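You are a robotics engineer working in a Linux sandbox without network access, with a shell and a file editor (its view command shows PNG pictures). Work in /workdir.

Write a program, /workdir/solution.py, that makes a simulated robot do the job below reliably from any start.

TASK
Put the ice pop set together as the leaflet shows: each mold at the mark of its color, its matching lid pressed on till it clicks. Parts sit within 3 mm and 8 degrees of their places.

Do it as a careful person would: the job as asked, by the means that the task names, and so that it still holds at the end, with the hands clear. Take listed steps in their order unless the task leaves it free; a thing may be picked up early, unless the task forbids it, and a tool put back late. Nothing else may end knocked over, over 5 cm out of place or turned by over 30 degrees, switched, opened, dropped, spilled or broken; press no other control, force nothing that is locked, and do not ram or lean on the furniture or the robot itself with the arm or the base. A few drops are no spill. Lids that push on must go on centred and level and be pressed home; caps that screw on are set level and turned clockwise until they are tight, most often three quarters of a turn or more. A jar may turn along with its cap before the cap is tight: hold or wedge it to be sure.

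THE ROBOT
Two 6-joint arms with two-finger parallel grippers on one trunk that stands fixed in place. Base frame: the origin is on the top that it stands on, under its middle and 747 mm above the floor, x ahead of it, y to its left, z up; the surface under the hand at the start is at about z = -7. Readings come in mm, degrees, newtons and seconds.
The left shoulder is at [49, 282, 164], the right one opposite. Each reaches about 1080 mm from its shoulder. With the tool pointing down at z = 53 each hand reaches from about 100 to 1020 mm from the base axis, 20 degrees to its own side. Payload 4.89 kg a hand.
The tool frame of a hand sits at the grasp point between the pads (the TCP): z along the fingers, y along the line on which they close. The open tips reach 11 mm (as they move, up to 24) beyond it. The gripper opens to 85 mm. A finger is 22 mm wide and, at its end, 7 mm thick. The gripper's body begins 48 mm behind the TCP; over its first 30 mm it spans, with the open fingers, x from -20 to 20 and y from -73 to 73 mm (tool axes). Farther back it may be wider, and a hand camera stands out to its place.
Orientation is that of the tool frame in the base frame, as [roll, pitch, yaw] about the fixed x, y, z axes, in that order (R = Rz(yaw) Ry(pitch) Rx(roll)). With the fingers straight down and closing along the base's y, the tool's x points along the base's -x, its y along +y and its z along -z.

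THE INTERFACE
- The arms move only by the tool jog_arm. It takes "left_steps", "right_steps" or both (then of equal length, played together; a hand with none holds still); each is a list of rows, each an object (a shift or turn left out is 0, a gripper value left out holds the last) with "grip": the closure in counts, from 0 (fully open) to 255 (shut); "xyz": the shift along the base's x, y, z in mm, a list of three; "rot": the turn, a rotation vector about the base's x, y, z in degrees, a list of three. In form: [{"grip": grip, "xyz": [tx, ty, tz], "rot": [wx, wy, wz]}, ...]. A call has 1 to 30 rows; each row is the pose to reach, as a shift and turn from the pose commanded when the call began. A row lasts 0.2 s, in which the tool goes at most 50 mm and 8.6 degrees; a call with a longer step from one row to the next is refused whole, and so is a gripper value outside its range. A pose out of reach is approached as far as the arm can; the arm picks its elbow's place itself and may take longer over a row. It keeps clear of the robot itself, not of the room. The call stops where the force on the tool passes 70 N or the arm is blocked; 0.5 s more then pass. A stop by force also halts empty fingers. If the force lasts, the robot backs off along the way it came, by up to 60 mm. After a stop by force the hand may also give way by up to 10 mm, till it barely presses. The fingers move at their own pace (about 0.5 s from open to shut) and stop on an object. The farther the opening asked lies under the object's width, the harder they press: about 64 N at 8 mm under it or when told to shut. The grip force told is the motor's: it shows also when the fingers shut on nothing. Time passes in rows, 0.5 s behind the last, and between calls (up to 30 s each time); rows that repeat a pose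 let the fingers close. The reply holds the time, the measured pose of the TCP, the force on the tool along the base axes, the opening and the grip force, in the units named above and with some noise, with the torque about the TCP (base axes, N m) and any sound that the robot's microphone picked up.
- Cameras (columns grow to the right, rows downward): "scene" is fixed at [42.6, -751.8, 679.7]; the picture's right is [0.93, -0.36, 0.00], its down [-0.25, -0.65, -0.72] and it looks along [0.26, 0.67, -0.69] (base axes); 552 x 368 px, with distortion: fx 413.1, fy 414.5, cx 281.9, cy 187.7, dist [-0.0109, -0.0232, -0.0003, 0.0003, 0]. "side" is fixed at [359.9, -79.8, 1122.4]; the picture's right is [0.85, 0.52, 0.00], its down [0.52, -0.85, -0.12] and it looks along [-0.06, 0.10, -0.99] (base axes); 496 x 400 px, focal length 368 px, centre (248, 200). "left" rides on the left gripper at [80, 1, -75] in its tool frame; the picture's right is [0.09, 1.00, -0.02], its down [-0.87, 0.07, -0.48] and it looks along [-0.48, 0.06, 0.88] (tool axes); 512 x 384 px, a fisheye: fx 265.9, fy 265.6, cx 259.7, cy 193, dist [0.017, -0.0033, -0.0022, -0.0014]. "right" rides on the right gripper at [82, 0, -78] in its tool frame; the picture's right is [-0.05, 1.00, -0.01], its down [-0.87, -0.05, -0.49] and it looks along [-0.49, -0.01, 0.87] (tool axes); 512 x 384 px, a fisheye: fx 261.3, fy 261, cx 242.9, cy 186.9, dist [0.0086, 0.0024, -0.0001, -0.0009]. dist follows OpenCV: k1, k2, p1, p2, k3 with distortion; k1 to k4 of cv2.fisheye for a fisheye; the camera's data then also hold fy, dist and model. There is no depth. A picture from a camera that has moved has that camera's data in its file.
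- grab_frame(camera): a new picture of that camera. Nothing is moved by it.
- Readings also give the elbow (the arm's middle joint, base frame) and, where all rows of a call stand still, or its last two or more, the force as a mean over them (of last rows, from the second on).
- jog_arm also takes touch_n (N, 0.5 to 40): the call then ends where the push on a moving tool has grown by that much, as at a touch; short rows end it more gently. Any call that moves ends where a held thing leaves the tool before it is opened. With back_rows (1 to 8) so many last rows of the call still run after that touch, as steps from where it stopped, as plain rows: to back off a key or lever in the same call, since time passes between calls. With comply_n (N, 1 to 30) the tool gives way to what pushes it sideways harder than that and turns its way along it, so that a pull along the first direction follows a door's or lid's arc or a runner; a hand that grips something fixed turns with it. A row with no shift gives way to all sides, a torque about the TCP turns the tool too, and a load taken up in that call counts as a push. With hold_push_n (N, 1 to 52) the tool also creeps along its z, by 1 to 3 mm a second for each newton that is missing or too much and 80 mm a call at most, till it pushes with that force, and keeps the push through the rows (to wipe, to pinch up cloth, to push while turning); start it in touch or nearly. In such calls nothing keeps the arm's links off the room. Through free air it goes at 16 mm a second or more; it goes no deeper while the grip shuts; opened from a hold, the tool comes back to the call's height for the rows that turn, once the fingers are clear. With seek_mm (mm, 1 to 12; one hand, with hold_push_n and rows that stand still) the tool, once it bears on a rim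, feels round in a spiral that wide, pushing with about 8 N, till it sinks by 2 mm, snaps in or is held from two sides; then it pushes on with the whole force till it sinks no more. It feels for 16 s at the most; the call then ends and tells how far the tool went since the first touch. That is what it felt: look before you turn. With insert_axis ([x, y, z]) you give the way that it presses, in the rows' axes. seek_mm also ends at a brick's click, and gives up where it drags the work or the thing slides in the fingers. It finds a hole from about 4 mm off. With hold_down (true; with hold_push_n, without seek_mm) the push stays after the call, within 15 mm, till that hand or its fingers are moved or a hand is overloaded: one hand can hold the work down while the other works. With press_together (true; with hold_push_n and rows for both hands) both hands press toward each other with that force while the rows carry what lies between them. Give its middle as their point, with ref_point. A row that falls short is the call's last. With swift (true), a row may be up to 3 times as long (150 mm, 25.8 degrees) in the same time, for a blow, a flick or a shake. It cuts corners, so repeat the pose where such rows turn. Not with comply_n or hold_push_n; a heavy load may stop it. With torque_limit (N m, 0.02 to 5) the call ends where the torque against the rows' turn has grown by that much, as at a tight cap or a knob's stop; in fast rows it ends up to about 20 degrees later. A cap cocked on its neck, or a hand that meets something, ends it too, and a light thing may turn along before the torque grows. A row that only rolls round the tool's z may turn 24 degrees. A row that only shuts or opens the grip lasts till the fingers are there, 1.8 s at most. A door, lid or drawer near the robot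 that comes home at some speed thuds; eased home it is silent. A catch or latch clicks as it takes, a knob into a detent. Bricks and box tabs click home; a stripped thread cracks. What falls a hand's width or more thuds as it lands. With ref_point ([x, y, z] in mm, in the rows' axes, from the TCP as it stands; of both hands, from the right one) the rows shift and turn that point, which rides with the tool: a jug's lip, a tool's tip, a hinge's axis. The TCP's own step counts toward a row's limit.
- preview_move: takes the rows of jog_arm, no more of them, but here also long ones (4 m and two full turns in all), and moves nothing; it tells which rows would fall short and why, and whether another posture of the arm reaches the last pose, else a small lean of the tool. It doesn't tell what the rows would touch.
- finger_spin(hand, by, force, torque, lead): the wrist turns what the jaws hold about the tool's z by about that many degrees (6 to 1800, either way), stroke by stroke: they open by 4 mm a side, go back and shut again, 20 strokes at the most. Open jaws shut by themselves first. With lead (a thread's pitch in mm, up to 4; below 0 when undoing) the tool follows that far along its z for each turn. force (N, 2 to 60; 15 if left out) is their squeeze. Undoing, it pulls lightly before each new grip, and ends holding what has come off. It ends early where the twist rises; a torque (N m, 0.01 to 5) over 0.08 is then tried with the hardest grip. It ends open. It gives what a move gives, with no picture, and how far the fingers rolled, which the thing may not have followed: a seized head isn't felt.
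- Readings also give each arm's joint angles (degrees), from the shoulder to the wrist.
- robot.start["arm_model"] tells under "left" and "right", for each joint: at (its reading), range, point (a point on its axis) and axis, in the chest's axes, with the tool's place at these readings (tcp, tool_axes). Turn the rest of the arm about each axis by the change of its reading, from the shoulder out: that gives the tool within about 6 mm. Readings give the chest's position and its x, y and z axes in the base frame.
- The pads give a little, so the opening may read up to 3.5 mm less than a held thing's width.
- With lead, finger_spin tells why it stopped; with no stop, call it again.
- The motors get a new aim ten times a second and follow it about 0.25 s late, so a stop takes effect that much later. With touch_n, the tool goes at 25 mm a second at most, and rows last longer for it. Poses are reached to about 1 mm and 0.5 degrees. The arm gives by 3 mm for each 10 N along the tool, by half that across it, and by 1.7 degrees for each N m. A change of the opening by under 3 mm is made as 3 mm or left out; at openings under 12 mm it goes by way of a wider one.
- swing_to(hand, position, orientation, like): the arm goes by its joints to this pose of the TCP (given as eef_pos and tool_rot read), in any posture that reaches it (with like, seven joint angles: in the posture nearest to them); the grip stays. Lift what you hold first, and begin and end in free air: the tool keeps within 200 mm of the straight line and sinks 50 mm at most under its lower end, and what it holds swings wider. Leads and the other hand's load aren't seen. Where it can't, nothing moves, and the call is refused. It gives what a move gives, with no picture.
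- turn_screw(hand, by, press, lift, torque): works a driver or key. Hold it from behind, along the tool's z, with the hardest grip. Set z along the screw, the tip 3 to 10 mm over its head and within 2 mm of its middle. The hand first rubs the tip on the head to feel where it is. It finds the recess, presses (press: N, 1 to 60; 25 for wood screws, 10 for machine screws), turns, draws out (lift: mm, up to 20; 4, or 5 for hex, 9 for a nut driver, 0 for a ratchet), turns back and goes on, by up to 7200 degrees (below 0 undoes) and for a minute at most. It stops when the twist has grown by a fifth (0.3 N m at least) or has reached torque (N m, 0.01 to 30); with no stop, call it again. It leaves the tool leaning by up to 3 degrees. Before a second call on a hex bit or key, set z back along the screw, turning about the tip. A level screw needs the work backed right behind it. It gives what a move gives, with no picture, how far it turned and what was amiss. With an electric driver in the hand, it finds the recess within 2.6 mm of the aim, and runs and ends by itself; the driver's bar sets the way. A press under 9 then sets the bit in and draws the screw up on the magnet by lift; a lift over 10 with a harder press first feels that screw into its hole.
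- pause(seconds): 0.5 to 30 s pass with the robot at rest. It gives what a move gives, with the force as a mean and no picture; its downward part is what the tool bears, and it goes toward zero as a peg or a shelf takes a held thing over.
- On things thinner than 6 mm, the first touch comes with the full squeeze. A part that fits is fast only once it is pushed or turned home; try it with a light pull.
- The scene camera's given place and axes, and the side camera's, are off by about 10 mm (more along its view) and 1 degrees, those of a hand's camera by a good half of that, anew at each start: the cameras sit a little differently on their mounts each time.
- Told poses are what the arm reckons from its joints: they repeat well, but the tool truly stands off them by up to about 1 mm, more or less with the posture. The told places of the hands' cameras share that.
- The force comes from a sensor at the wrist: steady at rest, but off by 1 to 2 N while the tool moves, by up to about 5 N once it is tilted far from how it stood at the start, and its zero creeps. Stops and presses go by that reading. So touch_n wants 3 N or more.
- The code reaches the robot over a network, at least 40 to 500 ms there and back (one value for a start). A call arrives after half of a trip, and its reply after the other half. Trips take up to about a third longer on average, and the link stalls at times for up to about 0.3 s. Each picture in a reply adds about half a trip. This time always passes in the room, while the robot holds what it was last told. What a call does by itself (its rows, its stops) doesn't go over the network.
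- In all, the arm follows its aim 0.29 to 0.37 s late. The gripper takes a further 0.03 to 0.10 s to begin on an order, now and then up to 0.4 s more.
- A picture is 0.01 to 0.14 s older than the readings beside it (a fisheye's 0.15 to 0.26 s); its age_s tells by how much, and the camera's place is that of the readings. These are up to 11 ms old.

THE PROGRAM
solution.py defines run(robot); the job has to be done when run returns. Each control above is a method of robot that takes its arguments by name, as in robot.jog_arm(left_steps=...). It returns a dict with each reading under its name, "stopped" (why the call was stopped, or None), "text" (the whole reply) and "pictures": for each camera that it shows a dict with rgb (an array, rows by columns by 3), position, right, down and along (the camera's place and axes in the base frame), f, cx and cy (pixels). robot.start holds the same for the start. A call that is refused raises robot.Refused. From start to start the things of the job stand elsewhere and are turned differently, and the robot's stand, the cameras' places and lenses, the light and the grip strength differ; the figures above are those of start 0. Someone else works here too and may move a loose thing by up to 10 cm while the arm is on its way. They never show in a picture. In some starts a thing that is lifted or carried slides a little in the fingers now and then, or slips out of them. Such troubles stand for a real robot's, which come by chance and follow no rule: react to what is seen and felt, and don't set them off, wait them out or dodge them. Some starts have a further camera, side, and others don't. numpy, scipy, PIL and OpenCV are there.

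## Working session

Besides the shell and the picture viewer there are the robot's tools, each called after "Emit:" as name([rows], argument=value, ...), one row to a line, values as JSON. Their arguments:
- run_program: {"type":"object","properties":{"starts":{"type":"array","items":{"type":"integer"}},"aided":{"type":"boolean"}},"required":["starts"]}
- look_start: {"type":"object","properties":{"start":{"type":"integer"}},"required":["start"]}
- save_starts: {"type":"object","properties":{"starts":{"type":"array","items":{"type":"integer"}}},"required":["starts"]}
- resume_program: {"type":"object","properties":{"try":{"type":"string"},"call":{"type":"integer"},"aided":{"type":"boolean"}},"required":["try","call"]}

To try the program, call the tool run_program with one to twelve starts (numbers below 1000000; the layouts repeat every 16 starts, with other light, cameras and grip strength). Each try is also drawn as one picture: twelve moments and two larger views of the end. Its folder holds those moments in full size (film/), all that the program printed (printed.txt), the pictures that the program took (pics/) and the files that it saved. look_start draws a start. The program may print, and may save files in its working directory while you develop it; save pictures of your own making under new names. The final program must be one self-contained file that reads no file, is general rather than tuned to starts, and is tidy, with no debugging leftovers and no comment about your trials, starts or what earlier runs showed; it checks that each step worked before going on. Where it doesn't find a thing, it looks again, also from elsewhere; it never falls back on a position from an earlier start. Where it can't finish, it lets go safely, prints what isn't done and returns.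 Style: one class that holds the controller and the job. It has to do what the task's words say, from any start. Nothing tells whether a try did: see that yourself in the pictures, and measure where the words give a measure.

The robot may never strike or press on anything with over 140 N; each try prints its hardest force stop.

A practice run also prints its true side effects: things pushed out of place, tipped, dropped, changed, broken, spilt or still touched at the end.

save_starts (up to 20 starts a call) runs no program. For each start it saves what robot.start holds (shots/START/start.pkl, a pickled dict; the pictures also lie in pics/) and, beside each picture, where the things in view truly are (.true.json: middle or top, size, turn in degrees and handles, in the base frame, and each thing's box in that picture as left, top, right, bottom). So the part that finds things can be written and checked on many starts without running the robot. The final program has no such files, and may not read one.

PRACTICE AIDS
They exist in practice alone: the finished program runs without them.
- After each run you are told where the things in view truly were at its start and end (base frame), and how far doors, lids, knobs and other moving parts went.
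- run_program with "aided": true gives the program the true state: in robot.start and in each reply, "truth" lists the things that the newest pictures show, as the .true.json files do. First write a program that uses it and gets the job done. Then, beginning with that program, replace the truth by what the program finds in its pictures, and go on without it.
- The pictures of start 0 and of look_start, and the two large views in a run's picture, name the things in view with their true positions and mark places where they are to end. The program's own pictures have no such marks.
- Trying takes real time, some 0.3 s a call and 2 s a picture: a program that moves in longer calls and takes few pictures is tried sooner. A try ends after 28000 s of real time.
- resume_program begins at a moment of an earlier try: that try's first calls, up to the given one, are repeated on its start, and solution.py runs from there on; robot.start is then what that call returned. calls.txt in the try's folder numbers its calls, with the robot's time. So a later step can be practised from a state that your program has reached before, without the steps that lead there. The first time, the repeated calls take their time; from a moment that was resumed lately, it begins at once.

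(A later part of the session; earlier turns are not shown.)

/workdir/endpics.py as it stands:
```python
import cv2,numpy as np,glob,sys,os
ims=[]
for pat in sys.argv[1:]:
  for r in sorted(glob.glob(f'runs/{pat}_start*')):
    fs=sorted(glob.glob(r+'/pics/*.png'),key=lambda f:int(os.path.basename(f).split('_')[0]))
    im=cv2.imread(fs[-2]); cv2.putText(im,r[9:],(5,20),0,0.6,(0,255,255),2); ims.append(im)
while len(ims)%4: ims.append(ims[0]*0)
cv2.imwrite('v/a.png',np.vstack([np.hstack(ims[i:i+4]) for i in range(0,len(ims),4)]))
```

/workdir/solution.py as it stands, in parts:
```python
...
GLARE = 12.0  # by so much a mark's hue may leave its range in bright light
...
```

View /workdir/v/a.png

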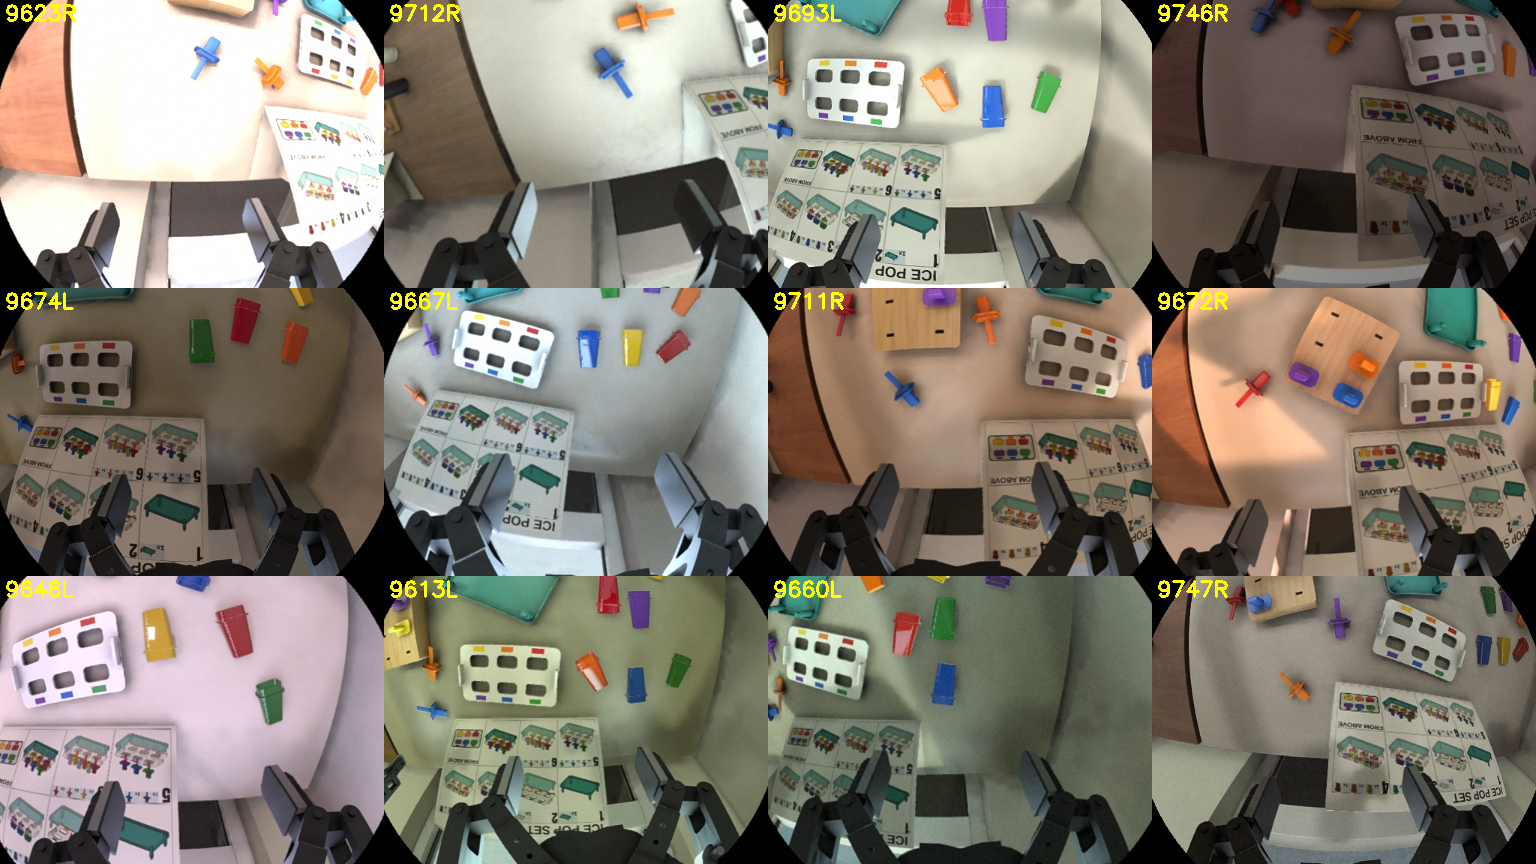

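Emit:
run_program(starts=[9623,9746,9674,9672,9711,9646,9660,9753])

```text
start 9623: the program ran to its end; ended at 1548 s after 907 calls; force stops 0; side effects: none; picture: runs/052_start9623/film.png
truly, at the start (base frame, mm): ice pop stand middle [231.0, -71.0, 24.0], turned -3.0 degrees; mold frame middle [438.0, -52.0, 9.0], turned 88.0 degrees; ice pop mold middle [430.0, 232.0, 4.0], turned -82.0 degrees; ice pop mold middle [479.0, 125.0, 4.0], turned -120.0 degrees; ice pop mold middle [272.0, 392.0, 4.0], turned -110.0 degrees; ice pop mold middle [254.0, 150.0, 4.0], turned 55.0 degrees; ice pop mold middle [180.0, 271.0, 4.0], turned 82.0 degrees; ice pop mold middle [397.0, 375.0, 4.0], turned -118.0 degrees; stick lid middle [306.0, -392.0, 44.0], turned -90.0 degrees; stick lid middle [515.0, -238.0, 8.0], turned 147.0 degrees; stick lid middle [248.0, -382.0, 44.0], turned 80.0 degrees; stick lid middle [262.0, -301.0, 44.0], turned 74.0 degrees; stick lid middle [495.0, -366.0, 8.0], turned -120.0 degrees; stick lid middle [353.0, -227.0, 8.0], turned -102.0 degrees; ice pop set leaflet middle [687.0, -35.0, 120.0], turned -92.0 degrees; drying block middle [313.0, -351.0, 17.0], turned -100.0 degrees
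truly, at the end (base frame, mm): ice pop stand middle [232.0, -71.0, 24.0], turned -3.0 degrees; mold frame middle [233.0, -71.0, 65.0], turned -3.0 degrees; ice pop mold middle [166.0, -97.0, 41.0], turned -3.0 degrees; ice pop mold middle [231.0, -101.0, 41.0], turned -4.0 degrees; ice pop mold middle [297.0, -105.0, 41.0], turned -5.0 degrees; ice pop mold middle [170.0, -37.0, 41.0], turned -4.0 degrees; ice pop mold middle [235.0, -41.0, 41.0], turned 176.0 degrees; ice pop mold middle [301.0, -46.0, 41.0], turned -4.0 degrees; stick lid middle [166.0, -97.0, 76.0], turned -4.0 degrees; stick lid middle [231.0, -101.0, 76.0], turned -4.0 degrees; stick lid middle [297.0, -105.0, 76.0], turned 176.0 degrees; stick lid middle [170.0, -37.0, 76.0], turned -4.0 degrees; stick lid middle [235.0, -41.0, 76.0], turned -5.0 degrees; stick lid middle [301.0, -46.0, 76.0], turned -4.0 degrees
blue lid: the blue lid has slipped from the left hand
blue lid: the blue lid has slipped from the right hand
The set is put together.

start 9746: the program ran to its end; ended at 1560 s after 853 calls; force stops 0; side effects: none; picture: runs/052_start9746/film.png
truly, at the start (base frame, mm): ice pop stand middle [205.0, 33.0, 32.0], turned -3.0 degrees; mold frame middle [448.0, -75.0, 16.0], turned -77.0 degrees; ice pop mold middle [272.0, 322.0, 11.0], turned -133.0 degrees; ice pop mold middle [447.0, 137.0, 11.0], turned -88.0 degrees; ice pop mold middle [334.0, 425.0, 11.0], turned -90.0 degrees; ice pop mold middle [543.0, 395.0, 11.0], turned -74.0 degrees; ice pop mold middle [216.0, 236.0, 11.0], turned -115.0 degrees; ice pop mold middle [417.0, 296.0, 11.0], turned -79.0 degrees; stick lid middle [346.0, -412.0, 15.0], turned -70.0 degrees; stick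 lid middle [439.0, -306.0, 15.0], turned -126.0 degrees; stick lid middle [234.0, -178.0, 25.0], turned -48.0 degrees; stick lid middle [32.0, -169.0, 15.0], turned 133.0 degrees; stick lid middle [373.0, -451.0, 13.0], turned 58.0 degrees; stick lid middle [295.0, -237.0, 54.0], turned 88.0 degrees; ice pop set leaflet middle [667.0, -95.0, 131.0], turned -97.0 degrees; drying block middle [294.0, -282.0, 25.0], turned -92.0 degrees
truly, at the end (base frame, mm): ice pop stand middle [205.0, 33.0, 32.0], turned -3.0 degrees; mold frame middle [205.0, 34.0, 77.0], turned 177.0 degrees; ice pop mold middle [279.0, 62.0, 51.0], turned -3.0 degrees; ice pop mold middle [207.0, 66.0, 51.0], turned -3.0 degrees; ice pop mold middle [137.0, 70.0, 51.0], turned -3.0 degrees; ice pop mold middle [275.0, -2.0, 51.0], turned -3.0 degrees; ice pop mold middle [205.0, 1.0, 51.0], turned 177.0 degrees; ice pop mold middle [133.0, 4.0, 51.0], turned -3.0 degrees; stick lid middle [279.0, 62.0, 88.0], turned 178.0 degrees; stick lid middle [207.0, 66.0, 88.0], turned 177.0 degrees; stick lid middle [137.0, 70.0, 88.0], turned -3.0 degrees; stick lid middle [275.0, -2.0, 88.0], turned -3.0 degrees; stick lid middle [205.0, 1.0, 88.0], turned 177.0 degrees; stick lid middle [133.0, 4.0, 88.0], turned -3.0 degrees
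The set is put together.

start 9674: the program ran to its end; ended at 1618 s after 867 calls; force stops 0; side effects: none; picture: runs/052_start9674/film.png
truly, at the start (base frame, mm): ice pop stand middle [269.0, -60.0, 24.0], turned -102.0 degrees; mold frame middle [492.0, -84.0, 9.0], turned -100.0 degrees; ice pop mold middle [418.0, 242.0, 5.0], turned -102.0 degrees; ice pop mold middle [451.0, 350.0, 5.0], turned -101.0 degrees; ice pop mold middle [325.0, 365.0, 5.0], turned -59.0 degrees; ice pop mold middle [457.0, 161.0, 5.0], turned 91.0 degrees; ice pop mold middle [172.0, 195.0, 5.0], turned 70.0 degrees; ice pop mold middle [280.0, 204.0, 5.0], turned -85.0 degrees; stick lid middle [389.0, -507.0, 8.0], turned 44.0 degrees; stick lid middle [430.0, -275.0, 8.0], turned -5.0 degrees; stick lid middle [208.0, -227.0, 8.0], turned 71.0 degrees; stick lid middle [306.0, -326.0, 44.0], turned 83.0 degrees; stick lid middle [581.0, -339.0, 8.0], turned 136.0 degrees; stick lid middle [254.0, -413.0, 44.0], turned -73.0 degrees; ice pop set leaflet middle [689.0, -54.0, 123.0], turned -96.0 degrees; drying block middle [309.0, -368.0, 18.0], turned -86.0 degrees
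truly, at the end (base frame, mm): ice pop stand middle [269.0, -60.0, 24.0], turned -102.0 degrees; mold frame middle [270.0, -60.0, 65.0], turned 78.0 degrees; ice pop mold middle [286.0, -131.0, 42.0], turned 78.0 degrees; ice pop mold middle [300.0, -66.0, 42.0], turned 78.0 degrees; ice pop mold middle [314.0, -3.0, 42.0], turned 78.0 degrees; ice pop mold middle [227.0, -119.0, 42.0], turned 78.0 degrees; ice pop mold middle [241.0, -55.0, 42.0], turned 78.0 degrees; ice pop mold middle [254.0, 10.0, 42.0], turned 78.0 degrees; stick lid middle [286.0, -131.0, 76.0], turned -102.0 degrees; stick lid middle [300.0, -66.0, 76.0], turned -102.0 degrees; stick lid middle [314.0, -3.0, 76.0], turned -102.0 degrees; stick lid middle [227.0, -119.0, 76.0], turned 78.0 degrees; stick lid middle [241.0, -55.0, 76.0], turned -102.0 degrees; stick lid middle [254.0, 10.0, 76.0], turned 79.0 degrees
The set is put together.

start 9672: the program ran to its end; ended at 1572 s after 837 calls; force stops 0; side effects: none; picture: runs/052_start9672/film.png
truly, at the start (base frame, mm): ice pop stand middle [289.0, 29.0, 25.0], turned -12.0 degrees; mold frame middle [514.0, -13.0, 10.0], turned -89.0 degrees; ice pop mold middle [250.0, 427.0, 5.0], turned -114.0 degrees; ice pop mold middle [264.0, 218.0, 5.0], turned -82.0 degrees; ice pop mold middle [521.0, 149.0, 5.0], turned -85.0 degrees; ice pop mold middle [499.0, 428.0, 5.0], turned -81.0 degrees; ice pop mold middle [568.0, 245.0, 5.0], turned -108.0 degrees; ice pop mold middle [380.0, 254.0, 5.0], turned -91.0 degrees; stick lid middle [476.0, -422.0, 9.0], turned -144.0 degrees; stick lid middle [457.0, -204.0, 45.0], turned 53.0 degrees; stick lid middle [80.0, -132.0, 9.0], turned -71.0 degrees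; stick lid middle [191.0, -376.0, 9.0], turned -158.0 degrees; stick lid middle [506.0, -235.0, 45.0], turned 58.0 degrees; stick lid middle [463.0, -305.0, 45.0], turned -122.0 degrees; drying block middle [435.0, -239.0, 18.0], turned -122.0 degrees; ice pop set leaflet middle [703.0, -27.0, 131.0], turned -92.0 degrees
truly, at the end (base frame, mm): ice pop stand middle [287.0, 29.0, 25.0], turned -11.0 degrees; mold frame middle [288.0, 29.0, 66.0], turned 169.0 degrees; ice pop mold middle [358.0, 45.0, 42.0], turned -11.0 degrees; ice pop mold middle [294.0, 58.0, 42.0], turned -11.0 degrees; ice pop mold middle [230.0, 72.0, 42.0], turned -12.0 degrees; ice pop mold middle [346.0, -13.0, 42.0], turned -11.0 degrees; ice pop mold middle [281.0, 0.0, 42.0], turned -11.0 degrees; ice pop mold middle [217.0, 12.0, 42.0], turned -12.0 degrees; stick lid middle [358.0, 45.0, 77.0], turned -12.0 degrees; stick lid middle [294.0, 58.0, 77.0], turned -12.0 degrees; stick lid middle [230.0, 72.0, 77.0], turned -11.0 degrees; stick lid middle [346.0, -13.0, 77.0], turned -11.0 degrees; stick lid middle [281.0, 0.0, 77.0], turned -11.0 degrees; stick lid middle [217.0, 12.0, 77.0], turned 168.0 degrees
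green mold: the green mold isn't seen in the left hand
The set is put together.

start 9711: the program ran to its end; ended at 1746 s after 1001 calls; force stops 0; side effects: none; picture: runs/052_start9711/film.png
truly, at the start (base frame, mm): ice pop stand middle [254.0, 4.0, 32.0], turned 0.0 degrees; mold frame middle [488.0, 29.0, 17.0], turned -95.0 degrees; ice pop mold middle [403.0, 356.0, 13.0], turned -65.0 degrees; ice pop mold middle [212.0, 234.0, 13.0], turned -60.0 degrees; ice pop mold middle [309.0, 423.0, 13.0], turned -117.0 degrees; ice pop mold middle [500.0, 452.0, 13.0], turned -66.0 degrees; ice pop mold middle [490.0, 239.0, 13.0], turned -62.0 degrees; ice pop mold middle [262.0, 330.0, 13.0], turned -85.0 degrees; stick lid middle [378.0, -430.0, 16.0], turned -103.0 degrees; stick lid middle [427.0, -157.0, 16.0], turned -80.0 degrees; stick lid middle [187.0, -218.0, 16.0], turned -67.0 degrees; stick lid middle [283.0, -366.0, 16.0], turned 18.0 degrees; stick lid middle [547.0, -320.0, 16.0], turned 120.0 degrees; stick lid middle [388.0, -230.0, 52.0], turned 87.0 degrees; ice pop set leaflet middle [718.0, 36.0, 129.0], turned -90.0 degrees; drying block middle [386.0, -271.0, 26.0], turned -93.0 degrees
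truly, at the end (base frame, mm): ice pop stand middle [257.0, 2.0, 32.0], turned 0.0 degrees; mold frame middle [258.0, 2.0, 73.0], turned 0.0 degrees; ice pop mold middle [192.0, -27.0, 49.0], turned 0.0 degrees; ice pop mold middle [258.0, -28.0, 49.0], turned -1.0 degrees; ice pop mold middle [323.0, -28.0, 49.0], turned 1.0 degrees; ice pop mold middle [193.0, 31.0, 49.0], turned 180.0 degrees; ice pop mold middle [259.0, 31.0, 49.0], turned 0.0 degrees; ice pop mold middle [322.0, 30.0, 49.0], turned 180.0 degrees; stick lid middle [192.0, -27.0, 84.0], turned -180.0 degrees; stick lid middle [258.0, -28.0, 84.0], turned 179.0 degrees; stick lid middle [323.0, -28.0, 84.0], turned 1.0 degrees; stick lid middle [193.0, 31.0, 84.0], turned 0.0 degrees; stick lid middle [259.0, 31.0, 84.0], turned 0.0 degrees; stick lid middle [322.0, 30.0, 84.0], turned 0.0 degrees
orange lid: the orange lid has slipped from the left hand
orange lid: the orange lid has slid in the right hand
red lid: the red lid has slipped from the right hand
red lid: the red lid has slipped from the right hand
The set is put together.

start 9646: the program ran to its end; ended at 1636 s after 844 calls; force stops 0; side effects: none; picture: runs/052_start9646/film.png
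truly, at the start (base frame, mm): ice pop stand middle [194.0, -8.0, 34.0], turned 53.0 degrees; mold frame middle [468.0, -64.0, 18.0], turned -89.0 degrees; ice pop mold middle [450.0, 253.0, 13.0], turned -72.0 degrees; ice pop mold middle [244.0, 375.0, 13.0], turned -86.0 degrees; ice pop mold middle [448.0, 121.0, 13.0], turned 94.0 degrees; ice pop mold middle [585.0, 326.0, 13.0], turned -73.0 degrees; ice pop mold middle [329.0, 196.0, 13.0], turned 67.0 degrees; ice pop mold middle [210.0, 266.0, 13.0], turned -107.0 degrees; stick lid middle [335.0, -542.0, 17.0], turned 22.0 degrees; stick lid middle [561.0, -391.0, 17.0], turned -168.0 degrees; stick lid middle [328.0, -273.0, 55.0], turned 82.0 degrees; stick lid middle [244.0, -390.0, 55.0], turned -147.0 degrees; stick lid middle [445.0, -482.0, 17.0], turned -28.0 degrees; stick lid middle [267.0, -264.0, 55.0], turned 82.0 degrees; ice pop set leaflet middle [701.0, -98.0, 141.0], turned -95.0 degrees; drying block middle [322.0, -316.0, 27.0], turned -98.0 degrees
truly, at the end (base frame, mm): ice pop stand middle [194.0, -8.0, 34.0], turned 53.0 degrees; mold frame middle [194.0, -7.0, 77.0], turned -127.0 degrees; ice pop mold middle [210.0, 68.0, 52.0], turned 54.0 degrees; ice pop mold middle [168.0, 13.0, 52.0], turned 54.0 degrees; ice pop mold middle [126.0, -43.0, 52.0], turned 53.0 degrees; ice pop mold middle [260.0, 30.0, 52.0], turned 53.0 degrees; ice pop mold middle [219.0, -26.0, 52.0], turned 53.0 degrees; ice pop mold middle [178.0, -82.0, 52.0], turned 53.0 degrees; stick lid middle [210.0, 68.0, 89.0], turned -126.0 degrees; stick lid middle [168.0, 13.0, 89.0], turned -127.0 degrees; stick lid middle [126.0, -43.0, 89.0], turned 53.0 degrees; stick lid middle [260.0, 30.0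, 89.0], turned -127.0 degrees; stick lid middle [219.0, -26.0, 89.0], turned -127.0 degrees; stick lid middle [178.0, -82.0, 89.0], turned -127.0 degrees; drying block middle [322.0, -316.0, 27.0], turned -98.0 degrees
The set is put together.

start 9660: the program ran to its end; ended at 1770 s after 872 calls; force stops 0; side effects: none; picture: runs/052_start9660/film.png
truly, at the start (base frame, mm): ice pop stand middle [231.0, 102.0, 27.0], turned -20.0 degrees; mold frame middle [469.0, 139.0, 11.0], turned -107.0 degrees; ice pop mold middle [426.0, 351.0, 6.0], turned -103.0 degrees; ice pop mold middle [287.0, 276.0, 6.0], turned -71.0 degrees; ice pop mold middle [274.0, 425.0, 6.0], turned 62.0 degrees; ice pop mold middle [397.0, 429.0, 6.0], turned 85.0 degrees; ice pop mold middle [533.0, 433.0, 6.0], turned 84.0 degrees; ice pop mold middle [280.0, 534.0, 6.0], turned 82.0 degrees; stick lid middle [380.0, -210.0, 48.0], turned 92.0 degrees; stick lid middle [546.0, -48.0, 10.0], turned -98.0 degrees; stick lid middle [162.0, -101.0, 10.0], turned -178.0 degrees; stick lid middle [197.0, -234.0, 10.0], turned 159.0 degrees; stick lid middle [608.0, -147.0, 10.0], turned -175.0 degrees; stick lid middle [411.0, -46.0, 10.0], turned -52.0 degrees; ice pop set leaflet middle [720.0, 173.0, 118.0], turned -90.0 degrees; drying block middle [379.0, -167.0, 20.0], turned -88.0 degrees
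truly, at the end (base frame, mm): ice pop stand middle [235.0, 105.0, 27.0], turned -19.0 degrees; mold frame middle [234.0, 105.0, 70.0], turned 161.0 degrees; ice pop mold middle [310.0, 111.0, 45.0], turned -19.0 degrees; ice pop mold middle [243.0, 134.0, 45.0], turned -19.0 degrees; ice pop mold middle [180.0, 156.0, 45.0], turned 161.0 degrees; ice pop mold middle [290.0, 52.0, 45.0], turned -19.0 degrees; ice pop mold middle [223.0, 76.0, 45.0], turned -19.0 degrees; ice pop mold middle [159.0, 98.0, 45.0], turned -19.0 degrees; stick lid middle [310.0, 111.0, 81.0], turned -19.0 degrees; stick lid middle [243.0, 134.0, 81.0], turned -19.0 degrees; stick lid middle [180.0, 156.0, 81.0], turned -20.0 degrees; stick lid middle [290.0, 52.0, 81.0], turned -19.0 degrees; stick lid middle [223.0, 76.0, 81.0], turned -19.0 degrees; stick lid middle [159.0, 98.0, 81.0], turned -19.0 degrees
The set is put together.

start 9753: the program ran to its end; ended at 1842 s after 907 calls; force stops 0; side effects: none; picture: runs/052_start9753/film.png
truly, at the start (base frame, mm): ice pop stand middle [218.0, 31.0, 34.0], turned 77.0 degrees; mold frame middle [415.0, -19.0, 17.0], turned 75.0 degrees; ice pop mold middle [424.0, 352.0, 12.0], turned -87.0 degrees; ice pop mold middle [203.0, 288.0, 12.0], turned -140.0 degrees; ice pop mold middle [226.0, 512.0, 12.0], turned -87.0 degrees; ice pop mold middle [423.0, 459.0, 12.0], turned -111.0 degrees; ice pop mold middle [484.0, 182.0, 12.0], turned -83.0 degrees; ice pop mold middle [216.0, 394.0, 12.0], turned -85.0 degrees; stick lid middle [172.0, -283.0, 57.0], turned -103.0 degrees; stick lid middle [379.0, -190.0, 16.0], turned 61.0 degrees; stick lid middle [68.0, -227.0, 16.0], turned 10.0 degrees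; stick lid middle [258.0, -205.0, 57.0], turned 84.0 degrees; stick lid middle [411.0, -372.0, 16.0], turned 154.0 degrees; stick lid middle [237.0, -298.0, 57.0], turned 77.0 degrees; ice pop set leaflet middle [639.0, -32.0, 136.0], turned -103.0 degrees
truly, at the end (base frame, mm): ice pop stand middle [218.0, 29.0, 34.0], turned 76.0 degrees; mold frame middle [218.0, 30.0, 81.0], turned -104.0 degrees; ice pop mold middle [202.0, 112.0, 54.0], turned 76.0 degrees; ice pop mold middle [185.0, 38.0, 54.0], turned 76.0 degrees; ice pop mold middle [167.0, -35.0, 54.0], turned 76.0 degrees; ice pop mold middle [269.0, 94.0, 54.0], turned 76.0 degrees; ice pop mold middle [251.0, 22.0, 54.0], turned 76.0 degrees; ice pop mold middle [233.0, -51.0, 54.0], turned 76.0 degrees; stick lid middle [202.0, 112.0, 94.0], turned -105.0 degrees; stick lid middle [185.0, 38.0, 94.0], turned 77.0 degrees; stick lid middle [167.0, -35.0, 94.0], turned 77.0 degrees; stick lid middle [269.0, 94.0, 94.0], turned 76.0 degrees; stick lid middle [251.0, 22.0, 94.0], turned -103.0 degrees; stick lid middle [233.0, -51.0, 94.0], turned 76.0 degrees
The set is put together.
```

```bash
cd /workdir && cmp solution.py solution_v7.py
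python3 endpics.py 052
```

```text
(no output)
```

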